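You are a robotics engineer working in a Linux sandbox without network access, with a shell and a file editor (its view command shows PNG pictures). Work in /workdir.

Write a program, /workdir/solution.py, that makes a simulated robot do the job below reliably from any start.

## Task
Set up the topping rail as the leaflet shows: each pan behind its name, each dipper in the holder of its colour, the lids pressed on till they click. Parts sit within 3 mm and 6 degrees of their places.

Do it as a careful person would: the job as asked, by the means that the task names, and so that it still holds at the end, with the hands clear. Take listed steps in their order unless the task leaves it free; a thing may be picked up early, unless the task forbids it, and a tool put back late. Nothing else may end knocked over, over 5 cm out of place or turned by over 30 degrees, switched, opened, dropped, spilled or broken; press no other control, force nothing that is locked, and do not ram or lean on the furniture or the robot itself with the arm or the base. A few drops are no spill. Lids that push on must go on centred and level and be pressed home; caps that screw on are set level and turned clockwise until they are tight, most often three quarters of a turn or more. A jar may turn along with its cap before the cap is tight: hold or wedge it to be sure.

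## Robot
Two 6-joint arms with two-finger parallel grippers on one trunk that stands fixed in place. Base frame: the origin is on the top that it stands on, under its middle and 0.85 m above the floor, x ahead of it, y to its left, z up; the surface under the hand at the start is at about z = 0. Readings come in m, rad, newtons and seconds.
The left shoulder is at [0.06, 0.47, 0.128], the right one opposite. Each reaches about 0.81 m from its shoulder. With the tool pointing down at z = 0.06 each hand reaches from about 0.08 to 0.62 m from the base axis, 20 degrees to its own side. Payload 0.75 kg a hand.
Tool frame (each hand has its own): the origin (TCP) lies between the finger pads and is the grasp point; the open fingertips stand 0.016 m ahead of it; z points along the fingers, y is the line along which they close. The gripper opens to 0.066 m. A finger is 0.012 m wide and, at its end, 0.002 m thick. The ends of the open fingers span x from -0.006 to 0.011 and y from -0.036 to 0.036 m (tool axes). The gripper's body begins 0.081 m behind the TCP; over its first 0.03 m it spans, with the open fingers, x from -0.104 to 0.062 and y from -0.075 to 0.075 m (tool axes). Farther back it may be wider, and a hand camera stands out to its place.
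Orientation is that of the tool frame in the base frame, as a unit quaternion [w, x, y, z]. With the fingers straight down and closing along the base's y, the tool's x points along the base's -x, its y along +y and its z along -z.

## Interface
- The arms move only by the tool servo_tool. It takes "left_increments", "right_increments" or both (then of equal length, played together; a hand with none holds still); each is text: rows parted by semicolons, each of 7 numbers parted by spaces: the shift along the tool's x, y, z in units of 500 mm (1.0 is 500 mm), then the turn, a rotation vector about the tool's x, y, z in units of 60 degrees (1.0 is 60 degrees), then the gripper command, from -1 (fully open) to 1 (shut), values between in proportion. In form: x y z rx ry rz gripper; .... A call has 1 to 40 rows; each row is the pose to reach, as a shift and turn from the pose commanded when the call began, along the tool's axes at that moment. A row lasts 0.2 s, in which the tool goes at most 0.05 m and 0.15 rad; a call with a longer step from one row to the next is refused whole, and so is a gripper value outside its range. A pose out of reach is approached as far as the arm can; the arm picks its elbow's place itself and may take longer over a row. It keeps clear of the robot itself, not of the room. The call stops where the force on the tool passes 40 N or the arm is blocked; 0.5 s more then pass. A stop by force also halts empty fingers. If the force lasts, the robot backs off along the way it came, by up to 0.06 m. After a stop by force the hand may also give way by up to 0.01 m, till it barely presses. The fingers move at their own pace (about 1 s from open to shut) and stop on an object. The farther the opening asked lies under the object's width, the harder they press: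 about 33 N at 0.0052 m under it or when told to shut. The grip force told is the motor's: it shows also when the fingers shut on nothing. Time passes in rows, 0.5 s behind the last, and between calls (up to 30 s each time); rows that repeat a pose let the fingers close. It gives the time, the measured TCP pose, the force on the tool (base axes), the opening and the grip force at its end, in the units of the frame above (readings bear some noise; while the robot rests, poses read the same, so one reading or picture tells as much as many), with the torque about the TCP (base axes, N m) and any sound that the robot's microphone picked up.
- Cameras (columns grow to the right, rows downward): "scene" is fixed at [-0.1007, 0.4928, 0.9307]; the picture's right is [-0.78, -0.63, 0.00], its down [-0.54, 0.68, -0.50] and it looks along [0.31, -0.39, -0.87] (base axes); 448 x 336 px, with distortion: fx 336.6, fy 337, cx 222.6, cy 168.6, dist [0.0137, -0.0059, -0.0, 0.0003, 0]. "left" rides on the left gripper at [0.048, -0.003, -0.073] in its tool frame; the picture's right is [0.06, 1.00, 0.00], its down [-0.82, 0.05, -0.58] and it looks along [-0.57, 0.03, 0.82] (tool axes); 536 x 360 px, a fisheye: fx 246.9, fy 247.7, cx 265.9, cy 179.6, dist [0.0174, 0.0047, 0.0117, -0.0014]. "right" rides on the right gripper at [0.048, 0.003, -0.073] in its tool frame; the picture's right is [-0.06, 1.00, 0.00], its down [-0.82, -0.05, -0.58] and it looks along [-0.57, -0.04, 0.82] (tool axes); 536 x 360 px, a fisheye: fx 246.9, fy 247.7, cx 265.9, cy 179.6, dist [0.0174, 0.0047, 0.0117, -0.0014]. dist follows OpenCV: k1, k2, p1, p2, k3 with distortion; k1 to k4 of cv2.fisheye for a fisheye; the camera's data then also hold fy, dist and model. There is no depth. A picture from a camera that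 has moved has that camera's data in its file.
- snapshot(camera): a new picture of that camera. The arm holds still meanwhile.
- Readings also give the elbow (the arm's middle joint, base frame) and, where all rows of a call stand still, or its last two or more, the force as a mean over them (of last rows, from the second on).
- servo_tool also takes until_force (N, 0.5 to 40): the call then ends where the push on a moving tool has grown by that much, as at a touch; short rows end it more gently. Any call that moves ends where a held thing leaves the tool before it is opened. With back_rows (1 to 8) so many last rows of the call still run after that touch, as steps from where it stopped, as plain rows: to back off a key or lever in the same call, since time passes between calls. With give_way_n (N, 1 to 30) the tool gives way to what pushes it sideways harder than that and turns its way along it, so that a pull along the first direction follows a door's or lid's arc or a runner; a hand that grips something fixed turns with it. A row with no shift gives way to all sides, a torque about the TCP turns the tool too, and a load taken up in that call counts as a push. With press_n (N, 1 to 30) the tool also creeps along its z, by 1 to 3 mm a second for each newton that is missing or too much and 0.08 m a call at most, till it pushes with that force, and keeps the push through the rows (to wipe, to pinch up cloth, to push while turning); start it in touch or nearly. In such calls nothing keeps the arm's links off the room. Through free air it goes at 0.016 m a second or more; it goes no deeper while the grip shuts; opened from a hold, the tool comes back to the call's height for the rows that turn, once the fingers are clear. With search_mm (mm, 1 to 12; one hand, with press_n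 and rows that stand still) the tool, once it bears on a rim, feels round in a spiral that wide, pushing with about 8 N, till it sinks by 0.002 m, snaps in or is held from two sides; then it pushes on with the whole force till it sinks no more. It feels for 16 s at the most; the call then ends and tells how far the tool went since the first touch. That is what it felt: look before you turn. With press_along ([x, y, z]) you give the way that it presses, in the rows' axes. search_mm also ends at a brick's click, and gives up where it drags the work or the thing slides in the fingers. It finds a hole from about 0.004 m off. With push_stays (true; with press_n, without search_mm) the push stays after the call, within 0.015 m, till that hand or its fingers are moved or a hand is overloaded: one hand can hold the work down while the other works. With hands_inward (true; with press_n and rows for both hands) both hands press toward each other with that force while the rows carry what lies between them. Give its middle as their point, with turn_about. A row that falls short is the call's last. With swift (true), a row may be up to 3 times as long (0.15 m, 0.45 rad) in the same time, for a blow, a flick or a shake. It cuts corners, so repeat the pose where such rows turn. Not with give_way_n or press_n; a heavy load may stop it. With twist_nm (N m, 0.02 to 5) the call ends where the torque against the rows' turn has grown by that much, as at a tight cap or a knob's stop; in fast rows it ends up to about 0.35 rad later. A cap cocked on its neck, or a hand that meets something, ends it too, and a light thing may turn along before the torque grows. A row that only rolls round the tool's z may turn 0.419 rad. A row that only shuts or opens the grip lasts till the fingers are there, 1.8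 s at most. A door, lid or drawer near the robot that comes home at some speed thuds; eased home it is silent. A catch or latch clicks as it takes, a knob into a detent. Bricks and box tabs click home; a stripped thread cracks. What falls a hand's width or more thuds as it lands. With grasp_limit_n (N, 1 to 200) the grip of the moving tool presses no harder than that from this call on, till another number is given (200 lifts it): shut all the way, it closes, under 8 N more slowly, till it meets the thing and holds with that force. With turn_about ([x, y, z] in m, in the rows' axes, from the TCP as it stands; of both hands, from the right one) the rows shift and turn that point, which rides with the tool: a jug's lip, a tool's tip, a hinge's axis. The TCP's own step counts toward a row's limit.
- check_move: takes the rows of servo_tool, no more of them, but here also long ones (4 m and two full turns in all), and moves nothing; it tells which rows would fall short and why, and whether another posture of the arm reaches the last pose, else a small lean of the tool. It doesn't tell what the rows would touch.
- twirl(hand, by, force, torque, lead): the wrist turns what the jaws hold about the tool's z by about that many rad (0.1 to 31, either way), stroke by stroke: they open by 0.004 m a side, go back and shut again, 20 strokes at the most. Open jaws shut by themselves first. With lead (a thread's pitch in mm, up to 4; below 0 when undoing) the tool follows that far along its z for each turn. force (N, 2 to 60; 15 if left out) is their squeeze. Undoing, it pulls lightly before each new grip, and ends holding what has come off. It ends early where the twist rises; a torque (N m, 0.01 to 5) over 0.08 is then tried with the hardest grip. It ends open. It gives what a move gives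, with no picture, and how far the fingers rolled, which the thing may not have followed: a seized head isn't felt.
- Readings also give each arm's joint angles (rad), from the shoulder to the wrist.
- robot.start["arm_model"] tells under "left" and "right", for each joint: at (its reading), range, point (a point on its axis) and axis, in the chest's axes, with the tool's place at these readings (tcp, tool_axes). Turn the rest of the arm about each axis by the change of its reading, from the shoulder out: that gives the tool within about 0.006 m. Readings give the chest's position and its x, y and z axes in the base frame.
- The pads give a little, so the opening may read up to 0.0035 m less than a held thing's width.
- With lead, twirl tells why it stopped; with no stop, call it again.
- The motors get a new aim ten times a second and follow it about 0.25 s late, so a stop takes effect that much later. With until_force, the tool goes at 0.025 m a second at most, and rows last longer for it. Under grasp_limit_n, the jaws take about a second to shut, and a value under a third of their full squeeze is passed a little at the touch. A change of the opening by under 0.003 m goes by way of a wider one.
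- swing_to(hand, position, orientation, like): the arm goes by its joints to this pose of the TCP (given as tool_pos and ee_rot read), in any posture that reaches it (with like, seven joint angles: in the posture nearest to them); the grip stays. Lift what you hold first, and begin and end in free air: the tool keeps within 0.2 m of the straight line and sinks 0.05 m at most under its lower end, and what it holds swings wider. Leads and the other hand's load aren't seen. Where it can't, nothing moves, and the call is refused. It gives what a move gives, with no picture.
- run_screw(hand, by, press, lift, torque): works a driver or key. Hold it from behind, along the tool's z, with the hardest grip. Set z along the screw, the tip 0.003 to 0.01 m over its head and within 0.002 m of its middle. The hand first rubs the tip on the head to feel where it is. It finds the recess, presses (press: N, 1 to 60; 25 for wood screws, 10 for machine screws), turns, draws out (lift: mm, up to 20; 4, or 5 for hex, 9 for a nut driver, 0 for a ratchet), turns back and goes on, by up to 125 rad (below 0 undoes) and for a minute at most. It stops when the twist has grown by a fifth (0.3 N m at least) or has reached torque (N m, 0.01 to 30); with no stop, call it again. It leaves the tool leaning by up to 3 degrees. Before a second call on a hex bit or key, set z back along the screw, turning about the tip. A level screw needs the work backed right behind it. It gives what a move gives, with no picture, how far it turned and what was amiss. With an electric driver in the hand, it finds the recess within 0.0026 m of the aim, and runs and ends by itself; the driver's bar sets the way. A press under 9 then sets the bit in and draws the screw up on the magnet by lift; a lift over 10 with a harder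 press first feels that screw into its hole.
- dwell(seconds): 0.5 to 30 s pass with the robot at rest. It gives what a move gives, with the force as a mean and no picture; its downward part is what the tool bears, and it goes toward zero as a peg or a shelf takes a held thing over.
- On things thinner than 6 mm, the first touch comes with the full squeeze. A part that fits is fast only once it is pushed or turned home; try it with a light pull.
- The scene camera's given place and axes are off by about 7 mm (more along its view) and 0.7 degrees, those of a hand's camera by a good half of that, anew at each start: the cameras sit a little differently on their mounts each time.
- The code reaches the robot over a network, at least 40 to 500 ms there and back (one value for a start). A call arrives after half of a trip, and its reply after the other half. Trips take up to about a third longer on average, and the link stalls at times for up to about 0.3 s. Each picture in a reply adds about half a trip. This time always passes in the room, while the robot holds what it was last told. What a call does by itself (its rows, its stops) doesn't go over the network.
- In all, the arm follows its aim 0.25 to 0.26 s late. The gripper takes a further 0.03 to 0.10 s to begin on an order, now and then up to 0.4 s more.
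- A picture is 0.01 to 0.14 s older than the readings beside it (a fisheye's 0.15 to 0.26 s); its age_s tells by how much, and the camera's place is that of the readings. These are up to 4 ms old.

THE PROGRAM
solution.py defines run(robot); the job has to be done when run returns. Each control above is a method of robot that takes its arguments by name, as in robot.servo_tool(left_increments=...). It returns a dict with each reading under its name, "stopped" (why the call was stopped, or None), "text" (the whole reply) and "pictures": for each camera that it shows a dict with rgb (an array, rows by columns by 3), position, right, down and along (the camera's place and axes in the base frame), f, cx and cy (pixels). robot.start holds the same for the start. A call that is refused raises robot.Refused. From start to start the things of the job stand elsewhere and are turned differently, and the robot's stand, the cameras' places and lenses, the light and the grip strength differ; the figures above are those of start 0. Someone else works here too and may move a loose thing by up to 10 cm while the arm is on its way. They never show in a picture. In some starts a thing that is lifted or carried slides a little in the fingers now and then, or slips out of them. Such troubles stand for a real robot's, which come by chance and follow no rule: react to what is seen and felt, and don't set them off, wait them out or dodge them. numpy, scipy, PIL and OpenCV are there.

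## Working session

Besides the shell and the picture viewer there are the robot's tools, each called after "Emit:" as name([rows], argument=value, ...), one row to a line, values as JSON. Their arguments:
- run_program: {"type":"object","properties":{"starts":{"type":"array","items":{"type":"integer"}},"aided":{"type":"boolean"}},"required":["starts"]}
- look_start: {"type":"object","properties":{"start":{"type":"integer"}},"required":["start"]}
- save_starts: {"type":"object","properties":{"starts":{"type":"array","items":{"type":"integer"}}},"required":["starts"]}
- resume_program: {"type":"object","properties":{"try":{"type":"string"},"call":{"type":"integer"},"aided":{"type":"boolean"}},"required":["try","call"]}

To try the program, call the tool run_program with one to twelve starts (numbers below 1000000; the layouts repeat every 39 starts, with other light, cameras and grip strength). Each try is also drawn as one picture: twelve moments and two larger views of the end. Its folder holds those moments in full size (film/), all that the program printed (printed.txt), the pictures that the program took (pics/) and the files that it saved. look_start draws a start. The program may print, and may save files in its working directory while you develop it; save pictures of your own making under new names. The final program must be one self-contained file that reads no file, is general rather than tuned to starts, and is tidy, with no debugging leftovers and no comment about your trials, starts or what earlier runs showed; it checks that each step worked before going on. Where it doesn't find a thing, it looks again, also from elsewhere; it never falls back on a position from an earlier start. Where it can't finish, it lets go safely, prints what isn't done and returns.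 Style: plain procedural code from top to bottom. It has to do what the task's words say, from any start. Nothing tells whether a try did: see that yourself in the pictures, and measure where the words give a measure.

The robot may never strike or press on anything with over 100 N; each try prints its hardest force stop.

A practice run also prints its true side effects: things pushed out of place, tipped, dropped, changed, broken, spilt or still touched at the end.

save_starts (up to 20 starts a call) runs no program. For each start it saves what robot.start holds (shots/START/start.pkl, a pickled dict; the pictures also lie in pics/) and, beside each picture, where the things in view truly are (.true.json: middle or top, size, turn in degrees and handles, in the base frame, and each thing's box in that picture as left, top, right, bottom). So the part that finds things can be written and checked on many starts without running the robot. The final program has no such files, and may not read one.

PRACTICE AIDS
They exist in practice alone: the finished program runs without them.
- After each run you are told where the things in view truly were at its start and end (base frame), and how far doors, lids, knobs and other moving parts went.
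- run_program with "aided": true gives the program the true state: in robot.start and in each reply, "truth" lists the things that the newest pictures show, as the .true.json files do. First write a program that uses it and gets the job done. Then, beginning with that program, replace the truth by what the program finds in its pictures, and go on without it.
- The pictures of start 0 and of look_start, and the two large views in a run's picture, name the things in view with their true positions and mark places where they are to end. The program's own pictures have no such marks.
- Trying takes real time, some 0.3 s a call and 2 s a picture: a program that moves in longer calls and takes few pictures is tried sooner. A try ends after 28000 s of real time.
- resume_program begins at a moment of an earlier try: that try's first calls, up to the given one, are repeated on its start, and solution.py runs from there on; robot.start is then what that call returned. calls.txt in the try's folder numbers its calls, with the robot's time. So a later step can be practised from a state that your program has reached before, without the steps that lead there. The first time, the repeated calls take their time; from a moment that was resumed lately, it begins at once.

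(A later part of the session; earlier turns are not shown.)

View /workdir/v/a.png

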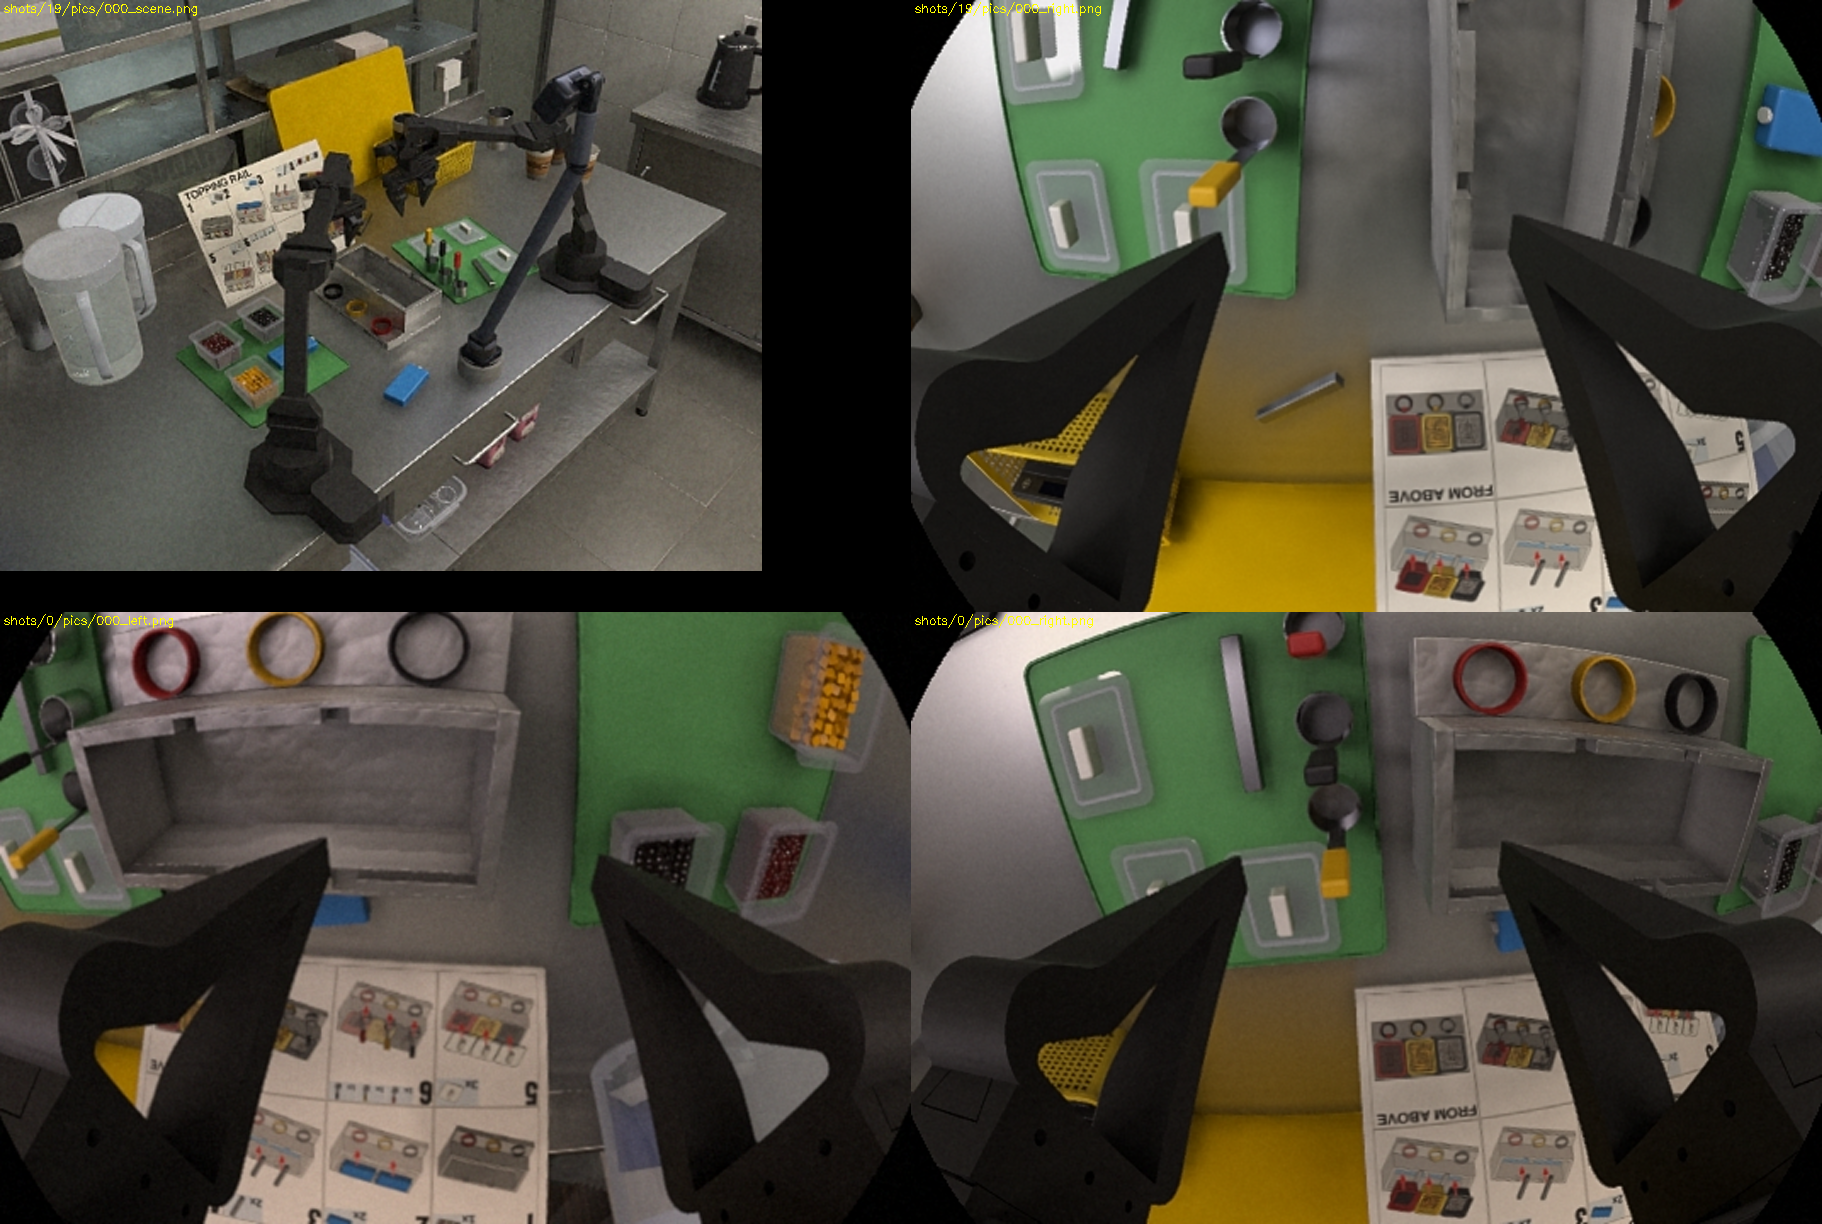

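```bash
cd /workdir; ls; wc -l src/*; cat build.py harness.py x1.py
```

```text
P0.pkl
ba.py
ba0.pkl
ba1.pkl
ba1.py
build.py
cal.pkl
cal0.py
data.py
errs.pkl
exp1.py
exp2.py
exp3.py
exp4.py
exp5.py
explib.py
fr.py
harness.py
jl.py
kin.py
kincal0.py
kincal1.py
kincal2.py
leaf.py
lib.py
mont.py
partfit.py
pics
plantest.py
railfit.py
runs
shots
show.py
solution.py
src
src_ba
start0
t.py
up.py
v
vis.py
x1.py
   72 src/a_base.py
   73 src/b_arm.py
  172 src/c_shapes.py
  174 src/d_see.py
   65 src/e_find.py
  243 src/f_move.py
  203 src/g_survey.py
  151 src/h_plan.py
  123 src/i_work.py
   63 src/j_run.py
 1339 total
import sys,glob
s=''.join(open(f).read() for f in sorted(glob.glob('/workdir/src/*.py')))
if sys.argv[1]=='final': s=''.join(l for l in s.splitlines(True) if not l.rstrip().endswith('#dbg'))
else:
    s+=open('/workdir/harness.py').read()
    for f in sys.argv[2:]: s+=open(f).read()
open('/workdir/solution.py','w').write(s);compile(s,'solution.py','exec');print(len(s.splitlines()),'lines')


# ================= development harness
import pickle, time, traceback, os
np.set_printoptions(precision=1, suppress=True, linewidth=220)
NOTES, SEENLOG = [], []
def note(*a):
    NOTES.append(" ".join(str(x) for x in a))
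def seen(view, thing, T):
    SEENLOG.append((view["call"], view["camera"], (thing["kind"], thing["colour"]), T))
def checkpoint(job, tag, extra=None):
    STATES[job["robot"].count] = (tag, pickle.dumps(({k: (v if k != "reading" else {a: b for a, b in v.items() if a != "pictures"}) for k, v in job.items() if k not in ("robot", "trays")}, extra)))
    if "trays" in job: STATES["trays"] = np.packbits(job["trays"]), job["trays"].shape
STATES = {}
class Tap:
    def __init__(s, robot, count=0):
        s.r, s.start, s.Refused, s.count, s.log = robot, robot.start, robot.Refused, count, []
        s.keep("start", {}, robot.start)
    def keep(s, name, k, r):
        r = dict(r); r["pictures"] = {c: {a: b for a, b in p.items() if a != "rgb"} for c, p in r.get("pictures", {}).items()}
        s.log.append((s.count, name, k, r))
    def __getattr__(s, name):
        def f(**k):
            r = getattr(s.r, name)(**k); s.count += 1; s.keep(name, k, r)
            return {a: b for a, b in r.items() if a != "truth"}
        return f
real_run = run
def run(robot):
    tap = Tap(robot, RESUME[1] if RESUME else 0); t0 = time.process_time()
    try:
        if RESUME:
            S = pickle.load(open("/workdir/runs/%s/states.pkl" % RESUME[0], "rb"))
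            job, extra = pickle.loads(S[RESUME[1]][1]); job["robot"] = tap
            job["trays"] = np.unpackbits(S["trays"][0])[:np.prod(S["trays"][1])].reshape(S["trays"][1]) > 0
            for h in HANDS:
                if np.allclose(job["goal"][h], PARKED[h]): job["goal"][h] = PARKED[h]
            for t in job["things"]: t["shape"] = SHAPES[t["kind"], t["colour"]]
            resumed(job, extra)
        else:
            real_run(tap)
    except Exception:
        note(traceback.format_exc()); print(traceback.format_exc()[-300:])
    finally:
        note("calls", tap.count, "cpu", time.process_time() - t0)
        open("notes.txt", "w").write("\n".join(NOTES) + "\n")
        pickle.dump(tap.log, open("log.pkl", "wb")); pickle.dump(SEENLOG, open("seen.pkl", "wb")); pickle.dump(STATES, open("states.pkl", "wb"))
RESUME = None
RESUME=("011_start4",360)
def resumed(job,place):
    out=[]
    def trials(hand,T,tag):
        follow(job,hand,way_through(hand,[polar(job,hand,job["goal"][hand]),polar(job,hand,T)]));q=motor_joints(hand,T,job["errors"][hand])
        d=motor_joints(hand,raised(T,.012),job["errors"][hand])-q
        d=np.where(d<0,-1,1)*np.maximum(abs(d),[.014,.05,.035,.016,.025,.016])
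        for name,prof in (("fast",[1,1,0]),("mid",[1,1,.66,.33,0,0]),("ease",[1,1,.7,.45,.27,.14,.05,0,0]),("big",[2,2,1.5,1,.6,.3,.1,0,0]),("dither",[.6,.6,-.5,-.5,.4,.4,-.32,-.32,.24,.24,-.16,-.16,.08,.08,0,0])):
            for k in range(6):
                play(job,hand,[tool_at(hand,q+a*d) for a in prof])
                r=joints_at(hand,read_pose(job,hand));v=look(job,hand)
                out.append((tag,name,hand,q,d,r,v["joints"],job["reading"][hand+"_force"]))
    try:
        hand="left";thing=job["held"][hand]
        go(job,hand,raised(job["rail"]["pose"]@place@inverse(thing["in_hand"]),.08))
        trials(hand,raised(job["rail"]["pose"]@place@inverse(thing["in_hand"]),.08),"far")
        go(job,"right",PARKED["right"]);job["goal"]["left"]=PARKED["left"]
        trials("right",pose((.36,-.3,.27),pointing(1.)),"right")
    finally: pickle.dump(out,open("x.pkl","wb"))
```

```bash
cd /workdir; cat src/a_base.py src/b_arm.py src/c_shapes.py
```

```text
from itertools import islice, product

import cv2
import numpy as np
from scipy.optimize import linear_sum_assignment
from scipy.spatial.transform import Rotation

HANDS = ("left", "right")
SIDE = {"left": 1.0, "right": -1.0}
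UP = np.array([0.0, 0.0, 1.0])


# ---------------------------------------------------------------- poses (4 x 4 matrices)

def pose(place=(0.0, 0.0, 0.0), turn=None):
    T = np.eye(4)
    T[:3, 3] = place
    if turn is not None:
        T[:3, :3] = turn
    return T


def spin(axis, angle):
    """Rotation matrix about axis 0, 1 or 2."""
    c, s = np.cos(angle), np.sin(angle)
    i, j = (axis + 1) % 3, (axis + 2) % 3
    R = np.eye(3)
    R[i, i], R[i, j], R[j, i], R[j, j] = c, -s, s, c
    return R


def flat(x, y, z, yaw=0.0):
    return pose((x, y, z), spin(2, yaw))


def inverse(T):
    return pose(-T[:3, :3].T @ T[:3, 3], T[:3, :3].T)


def carry(T, points):
    return np.asarray(points) @ T[:3, :3].T + T[:3, 3]


def nudged(T, step):
    """T shifted by step[:3] and turned about its own origin by step[3:], in the outer axes."""
    return pose(T[:3, 3] + step[:3], Rotation.from_rotvec(step[3:]).as_matrix() @ T[:3, :3])


def gap(A, B):
    """The step that takes B to A."""
    return np.r_[A[:3, 3] - B[:3, 3], Rotation.from_matrix(A[:3, :3] @ B[:3, :3].T).as_rotvec()]


def raised(T, height):
    return pose(T[:3, 3] + height * UP, T[:3, :3])


def yaw_of(T):
    return np.arctan2(T[1, 0] - T[0, 1], T[0, 0] + T[1, 1])


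def tilt_of(T):
    return np.arccos(np.clip(T[2, 2], -1, 1))


def unit(v):
    return v / (np.linalg.norm(v, axis=-1, keepdims=True) + 1e-12)


def pointing(yaw, lean=0.0, bank=0.0):
    """Tool axes: fingers down, the camera facing along yaw, the fingers leaning that way by lean."""
    return spin(2, yaw) @ np.diag([-1.0, 1.0, -1.0]) @ spin(1, -lean) @ spin(0, bank)
# ---------------------------------------------------------------- the arms
# An arm's errors are 17 numbers: six joint offsets, the camera's step on its mount (six),
# and the shift (three) and tilt (two) of the arm's foot.

SHOULDER = {hand: np.array([0.06, 0.47 * SIDE[hand], 0.128]) for hand in HANDS}
UPPER_ARM, FOREARM, WRIST_TO_TCP = np.array([0.05955, 0.0, 0.3]), 0.3, 0.1998
JOINT_LOW = np.array([-3.054, -1.815, 0.035, -3.054, -1.832, -3.054])
JOINT_HIGH = np.array([3.054, 1.221, 3.106, 3.054, 2.199, 3.054])
ERROR_SIZES = np.array([15, 6, 5, 50, 40, 40, 4, 3.5, 5, 5, 5, 3, 6, 3, 1, 4, 7]) * 1e-3
MOUNT = {hand: pose((0.0479, -0.003 * SIDE[hand], -0.073),
                    spin(2, -0.0605 * SIDE[hand]) @ spin(1, -0.6126) @ spin(2, np.pi / 2)) for hand in HANDS}


def elbow_and_tool(hand, joints):
    turn = -SIDE[hand]
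    upper = spin(2, turn * joints[0]) @ spin(1, joints[1])
    fore = upper @ spin(1, joints[2])
    axes = fore @ spin(2, turn * joints[3]) @ spin(1, joints[4]) @ spin(2, turn * joints[5])
    elbow = SHOULDER[hand] + upper @ UPPER_ARM
    return elbow, pose(elbow + FOREARM * fore[:, 2] + WRIST_TO_TCP * axes[:, 2], axes)


def tool_at(hand, joints):
    return elbow_and_tool(hand, joints)[1]


def joints_at(hand, T):
    """Elbow-up joint angles for a tool pose; the arm is straight where the pose is out of reach."""
    turn, upper = -SIDE[hand], np.linalg.norm(UPPER_ARM)
    wrist = T[:3, 3] - WRIST_TO_TCP * T[:3, 2] - SHOULDER[hand]
    bend = np.arccos(np.clip((wrist @ wrist - upper ** 2 - FOREARM ** 2) / (2 * upper * FOREARM), -1, 1))
    crank, waist = np.arctan2(UPPER_ARM[0], UPPER_ARM[2]), np.arctan2(wrist[1], wrist[0])
    shoulder = (np.arctan2(np.hypot(*wrist[:2]), wrist[2]) - crank
                - np.arctan2(FOREARM * np.sin(bend), upper + FOREARM * np.cos(bend)))
    M = (spin(2, waist) @ spin(1, shoulder + bend + crank)).T @ T[:3, :3]
    return np.array([turn * waist, shoulder, bend + crank, turn * np.arctan2(M[1, 2], M[0, 2]),
                     np.arccos(np.clip(M[2, 2], -1, 1)), turn * np.arctan2(M[2, 1], -M[2, 0])])


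def footing(hand, errors):
    return nudged(pose(SHOULDER[hand]), np.r_[errors[12:], 0]) @ pose(-SHOULDER[hand])


def true_tool(hand, joints, errors):
    return footing(hand, errors) @ tool_at(hand, joints + errors[:6])


def true_mount(hand, errors):
    return nudged(MOUNT[hand], errors[6:12])


def true_camera(hand, joints, errors):
    return true_tool(hand, joints, errors) @ true_mount(hand, errors)


def motor_joints(hand, T, errors):
    """What the motors have to read for the tool to be truly at T."""
    return joints_at(hand, inverse(footing(hand, errors)) @ T) - errors[:6]


# A finger's cross sections: z, least x, greatest x, inner y and outer y (from the tip's inner face).
FINGER = np.array([[0.016, -0.0035, 0.0085, 0.0, 0.002], [0.0, -0.009, 0.012, 0.001, 0.008],
                   [-0.02, -0.016, 0.016, 0.002, 0.018], [-0.03, -0.02, 0.02, 0.003, 0.022],
                   [-0.05, -0.028, 0.029, 0.005, 0.026], [-0.075, -0.028, 0.029, 0.005, 0.026]])
FINGERTIP, WIDEST = 0.016, 0.066


def finger_points(opening, side, levels=14):
    z = np.linspace(FINGERTIP, FINGER[-1, 0], levels)
    x0, x1, y0, y1 = (np.interp(-z, -FINGER[:, 0], FINGER[:, k]) for k in (1, 2, 3, 4))
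    return np.vstack([np.c_[x, side * (opening / 2 + y), z] for x in (x0, (x0 + x1) / 2, x1) for y in (y0, y1)])




# ---------------------------------------------------------------- shapes
# A shape's edges are rows of: point, direction, the normals of the two faces that meet there
# (zero on see-through things), the edge's rounding, and 1 where it shows only as an outline.

def edge_rows(points, along, first=(0, 0, 0), second=(0, 0, 0), rounding=0.0, outline_only=0):
    n = len(points)
    vectors = [np.broadcast_to(np.asarray(v, float), (n, 3)) for v in (points, along, first, second)]
    return np.c_[np.hstack(vectors), np.full(n, rounding), np.full(n, outline_only)]


def line(a, b, step=0.004, **faces):
    a, b = np.array(a, float), np.array(b, float)
    n = max(2, int(round(np.linalg.norm(b - a) / step)))
    return edge_rows(a + (b - a) * (np.arange(n)[:, None] + 0.5) / n, unit(b - a), **faces)


def circle(x, y, z, radius, cap=0, wall=0, outline_only=0, n=24):
    """cap and wall give the signs of the flat face's and the round face's normals."""
    angle = (np.arange(n) + 0.5) * 2 * np.pi / n
    out = np.c_[np.cos(angle), np.sin(angle), np.zeros(n)]
    return edge_rows([x, y, z] + radius * out, np.cross(UP, out), cap * UP, wall * out, 0.0, outline_only)


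def rounded_frame(a, b, radius, z, step=0.004):
    rows = []
    for k in range(4):
        R = spin(2, k * np.pi / 2)
        u, v = (a, b) if k % 2 == 0 else (b, a)
        rows.append(line(R @ [u, radius - v, z], R @ [u, v - radius, z], step))
        rows.append(circle(*(R @ [u - radius, v - radius, z]), radius, n=12)[3 * k:3 * k + 3])
    return np.vstack(rows)


def box_edges(low, high, rounding=0.0, step=0.004, outline_only=0):
    ends, rows = (np.array(low) + rounding, np.array(high) - rounding), []
    for k in range(3):
        i, j = (k + 1) % 3, (k + 2) % 3
        for u in (0, 1):
            for v in (0, 1):
                a, b = ends[0].copy(), ends[1].copy()
                a[i] = b[i] = ends[u][i]
                a[j] = b[j] = ends[v][j]
                rows.append(line(a, b, step, first=np.eye(3)[i] * (2 * u - 1), second=np.eye(3)[j] * (2 * v - 1),
                                 rounding=rounding, outline_only=outline_only))
    return np.vstack(rows)


def patch(half_x, half_y, z, x=0.0, y=0.0, count=(4, 5)):
    u, v = np.meshgrid(np.linspace(-half_x, half_x, count[0]), np.linspace(-half_y, half_y, count[1]))
    return np.c_[x + u.ravel(), y + v.ravel(), np.full(u.size, z)]


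def box(half_x, half_y, bottom, top, x=0.0, y=0.0):
    return np.array([x - half_x, y - half_y, bottom]), np.array([x + half_x, y + half_y, top])


def shell(low, high, step=0.016):
    axes = [np.linspace(a, b, max(2, int(np.ceil((b - a) / step)) + 1)) for a, b in zip(low, high)]
    grid = np.stack(np.meshgrid(*axes), -1).reshape(-1, 3)
    return grid[((grid == low) | (grid == high)).any(1)]


# The rail's frame: x runs along it from the black holder to the red one, y from the holders to the well.
RIM, FLOOR, LEDGE, WELL_Y, HOLDER_Y, POCKET_X, POCKET_FLOOR = 0.085, 0.006, 0.022, 0.0273, -0.0602, 0.045, 0.071
SLOT_X = {"black": -0.09, "yellow": 0.0, "red": 0.09}
PACK_X = 0.0626
FLANGE, PLATE, GRIP_Y = 0.0525, 0.008, 0.0174


def rail_shape():
    end, inner_end, wall, inner_wall, front = 0.1404, 0.1287, 0.0606, 0.0485, -0.0882
    rows = [line([-end, front, z], [end, front, z], 0.009) for z in (0, LEDGE)]
    rows.append(line([-end, WELL_Y + wall, 0], [end, WELL_Y + wall, 0], 0.012))
    for s in (-1, 1):
        outside, inside, lip = WELL_Y + s * wall, WELL_Y + s * inner_wall, WELL_Y + s * 0.0574
        rows += [line([-end, outside, RIM], [end, outside, RIM], 0.005),
                 line([-inner_end, inside, FLOOR], [inner_end, inside, FLOOR], 0.012),
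                 line([s * end, WELL_Y - wall, RIM], [s * end, WELL_Y + wall, RIM], 0.005),
                 line([s * inner_end, WELL_Y - inner_wall, RIM], [s * inner_end, WELL_Y + inner_wall, RIM], 0.005),
                 line([s * inner_end, WELL_Y - inner_wall, FLOOR], [s * inner_end, WELL_Y + inner_wall, FLOOR], 0.01),
                 line([s * end, front, LEDGE], [s * end, WELL_Y - wall, LEDGE], 0.007),
                 line([s * end, front, 0], [s * end, WELL_Y + wall, 0], 0.012),
                 line([s * end, WELL_Y - wall, LEDGE], [s * end, WELL_Y - wall, RIM], 0.008),
                 line([s * end, WELL_Y + wall, 0], [s * end, WELL_Y + wall, RIM], 0.01)]
        stops = [-inner_end, -POCKET_X - 0.0075, -POCKET_X + 0.0075, POCKET_X - 0.0075, POCKET_X + 0.0075, inner_end]
        for k in range(5):
            y = lip if k % 2 else inside
            rows.append(line([stops[k], y, RIM], [stops[k + 1], y, RIM], 0.005))
        rows += [line([x, inside, RIM], [x, lip, RIM], 0.003) for x in stops[1:5]]
    for x in SLOT_X.values():
        rows += [circle(x, HOLDER_Y, z, radius, cap, side, 1)
                 for z, cap in ((0.034, 1), (LEDGE, -1)) for radius, side in ((0.024, 1), (0.021, -1))]
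    walls = [box(end, (wall - inner_wall) / 2, 0, RIM, y=WELL_Y + s * (wall + inner_wall) / 2) for s in (-1, 1)]
    walls += [box((end - inner_end) / 2, wall, 0, RIM, s * (end + inner_end) / 2, WELL_Y) for s in (-1, 1)]
    walls += [box(end, 0.0275, 0, LEDGE, y=-0.0607), box(end, wall, 0, FLOOR, y=WELL_Y)]
    return {"edges": np.vstack(rows), "opaque": walls, "solid": walls + [box(0.115, 0.024, 0, 0.034, y=HOLDER_Y)]}


def leaflet_shape():
    """An easel: the origin is the middle of the sheet's lower edge, and it leans back along y."""
    corners = np.array([[-0.21, 0.135, 0.265], [-0.21, 0, 0], [0.21, 0, 0], [0.21, 0.135, 0.265]])
    steps = [box(0.212, 0.1 - y / 2, 0, 0.02 + 1.97 * y, y=0.1 + y / 2) for y in np.arange(0, 0.13, 0.016)]
    sheet = np.vstack([patch(0.2, 0, z, y=z / 1.97, count=(12, 1)) for z in (0.012, 0.055)])
    beside = np.vstack([patch(0.2, 0, 0.012, y=-0.02, count=(8, 1)), patch(0.228, 0.01, 0.012, count=(2, 4))])
    return {"edges": np.vstack([line(a, b, 0.008) for a, b in zip(corners, corners[1:])]), "opaque": steps[1:],
            "solid": steps, "marks": [("edge", line(corners[1], corners[2], 0.012), 0.6), ("paper", sheet, 0.6),
                                      ("paper", beside, -0.5)]}


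def pack_shape():
    body, cap = box(0.0545, 0.0268, 0, 0.022), box(0.003, 0.006, 0.005, 0.017, 0.057)
    return {"edges": box_edges(*body, 0.004, outline_only=1), "opaque": [box(0.052, 0.024, 0.002, 0.02)],
            "solid": [body, cap],
            "marks": [("edge", rounded_frame(0.054, 0.026, 0.004, 0.019, 0.008), 0.3),
                      ("blue", patch(0.049, 0.022, 0.019, count=(7, 4)), 0.8),
                      ("blue", rounded_frame(0.066, 0.039, 0.01, 0.019, 0.02), -0.5)]}


def bar_shape():
    body = box(0.007, 0.057, 0, 0.014)
    sides = [np.vstack([line([x, -0.057, z], [x, 0.057, z], 0.008) for x in (-0.007, 0.007)]) for z in (0, 0.012)]
    ends = np.vstack([line([-0.006, y, 0.012], [0.006, y, 0.012]) for y in (-0.057, 0.057)])
    beyond = np.vstack([line([x, s * 0.065, 0.012], [x, s * 0.085, 0.012], 0.007)
                        for x in (-0.007, 0.007) for s in (-1, 1)])
    middle = patch(0.002, 0.05, 0.012, count=(2, 6))
    return {"edges": box_edges(*body, 0.0002, 0.003), "opaque": [body], "solid": [body],
            "marks": [("edge", sides[0], 0.4), ("edge", sides[1], 0.8), ("edge", ends, 0.3), ("edge", beyond, -0.5),
                      ("green", middle, -0.5), ("blue", middle, -0.5)]}


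def pan_shape(colour):
    flange, food = (0.0443, 0.0543, 0.014, FLANGE), (0.0314, 0.0414, 0.0065, 0.03)
    return {"edges": np.vstack([rounded_frame(*flange), rounded_frame(*food)]),
            "opaque": [box(0.029, 0.039, 0.003, 0.026)], "solid": [box(0.0443, 0.0543, 0, 0.053)],
            "marks": [("edge", rounded_frame(*flange, 0.01), 0.4), ("edge", rounded_frame(*food, 0.01), 0.3),
                      (colour, patch(0.026, 0.036, 0.03, count=(5, 6)), 0.8),
                      (colour, rounded_frame(0.046, 0.056, 0.01, 0.03, 0.02), -0.6)]}


def lid_shape():
    plate, plug, handle = (0.0441, 0.0541, 0.014), (0.0339, 0.0439, 0.008), box(0.0064, 0.0193, PLATE, 0.0273)
    rows = [rounded_frame(*plate, PLATE), rounded_frame(*plug, 0.0058), box_edges(*handle, 0.0003, 0.003)]
    return {"edges": np.vstack(rows), "opaque": [handle], "solid": [box(0.0441, 0.0541, 0, PLATE + 0.001), handle],
            "marks": [("edge", rounded_frame(*plate, PLATE, 0.01), 0.6), ("edge", rounded_frame(*plug, PLATE, 0.01), 0.3),
                      ("edge", rounded_frame(0.0065, 0.0195, 0.001, 0.027, 0.006), 0.3),
                      ("white", patch(0.003, 0.016, 0.027, count=(2, 6)), 0.3),
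                      ("white", rounded_frame(0.022, 0.034, 0.005, 0.027, 0.015), -0.2)]}


def dipper_shape(colour):
    grip = box(0.0076, 0.005, 0.0712, 0.1153, y=GRIP_Y)
    rows = [circle(0, 0, 0.0297, 0.0183, 1, 1), circle(0, 0, 0.0005, 0.0188, -1, 1, 1), box_edges(*grip, 0.0022, 0.003, 1)]
    rows += [line([x, GRIP_Y, 0.035], [x, GRIP_Y, 0.068]) for x in (-0.0064, 0.0064)]
    heights = (0.085, 0.105)
    on_grip = np.vstack([patch(0.003, 0.001, z, y=GRIP_Y, count=(3, 2)) for z in heights])
    around = np.vstack([circle(0, GRIP_Y, z, 0.025, n=8) for z in heights])
    return {"edges": np.vstack(rows), "opaque": [box(0.006, 0.004, 0.073, 0.113, y=GRIP_Y), box(0.013, 0.013, 0, 0.027)],
            "solid": [box(0.019, 0.019, 0, 0.03), box(0.0076, 0.005, 0.03, 0.1153, y=GRIP_Y)],
            "marks": [("edge", circle(0, 0, 0.03, 0.0183), 0.8), (colour, on_grip, 0.7), (colour, around, -0.4)]}


SHAPES = {("rail", None): rail_shape(), ("leaflet", None): leaflet_shape(), ("pack", None): pack_shape(),
          ("bar", None): bar_shape(), ("lid", None): lid_shape(),
          **{("pan", colour): pan_shape(colour) for colour in SLOT_X},
          **{("dipper", colour): dipper_shape(colour) for colour in SLOT_X}}
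for entry in SHAPES.values():
    entry["hull"] = np.vstack([shell(low, high, 0.02) for low, high in entry["solid"]])
    entry["core"] = np.vstack([shell(0.8 * low + 0.2 * high, 0.2 * low + 0.8 * high, 0.02) for low, high in entry["solid"]])
```

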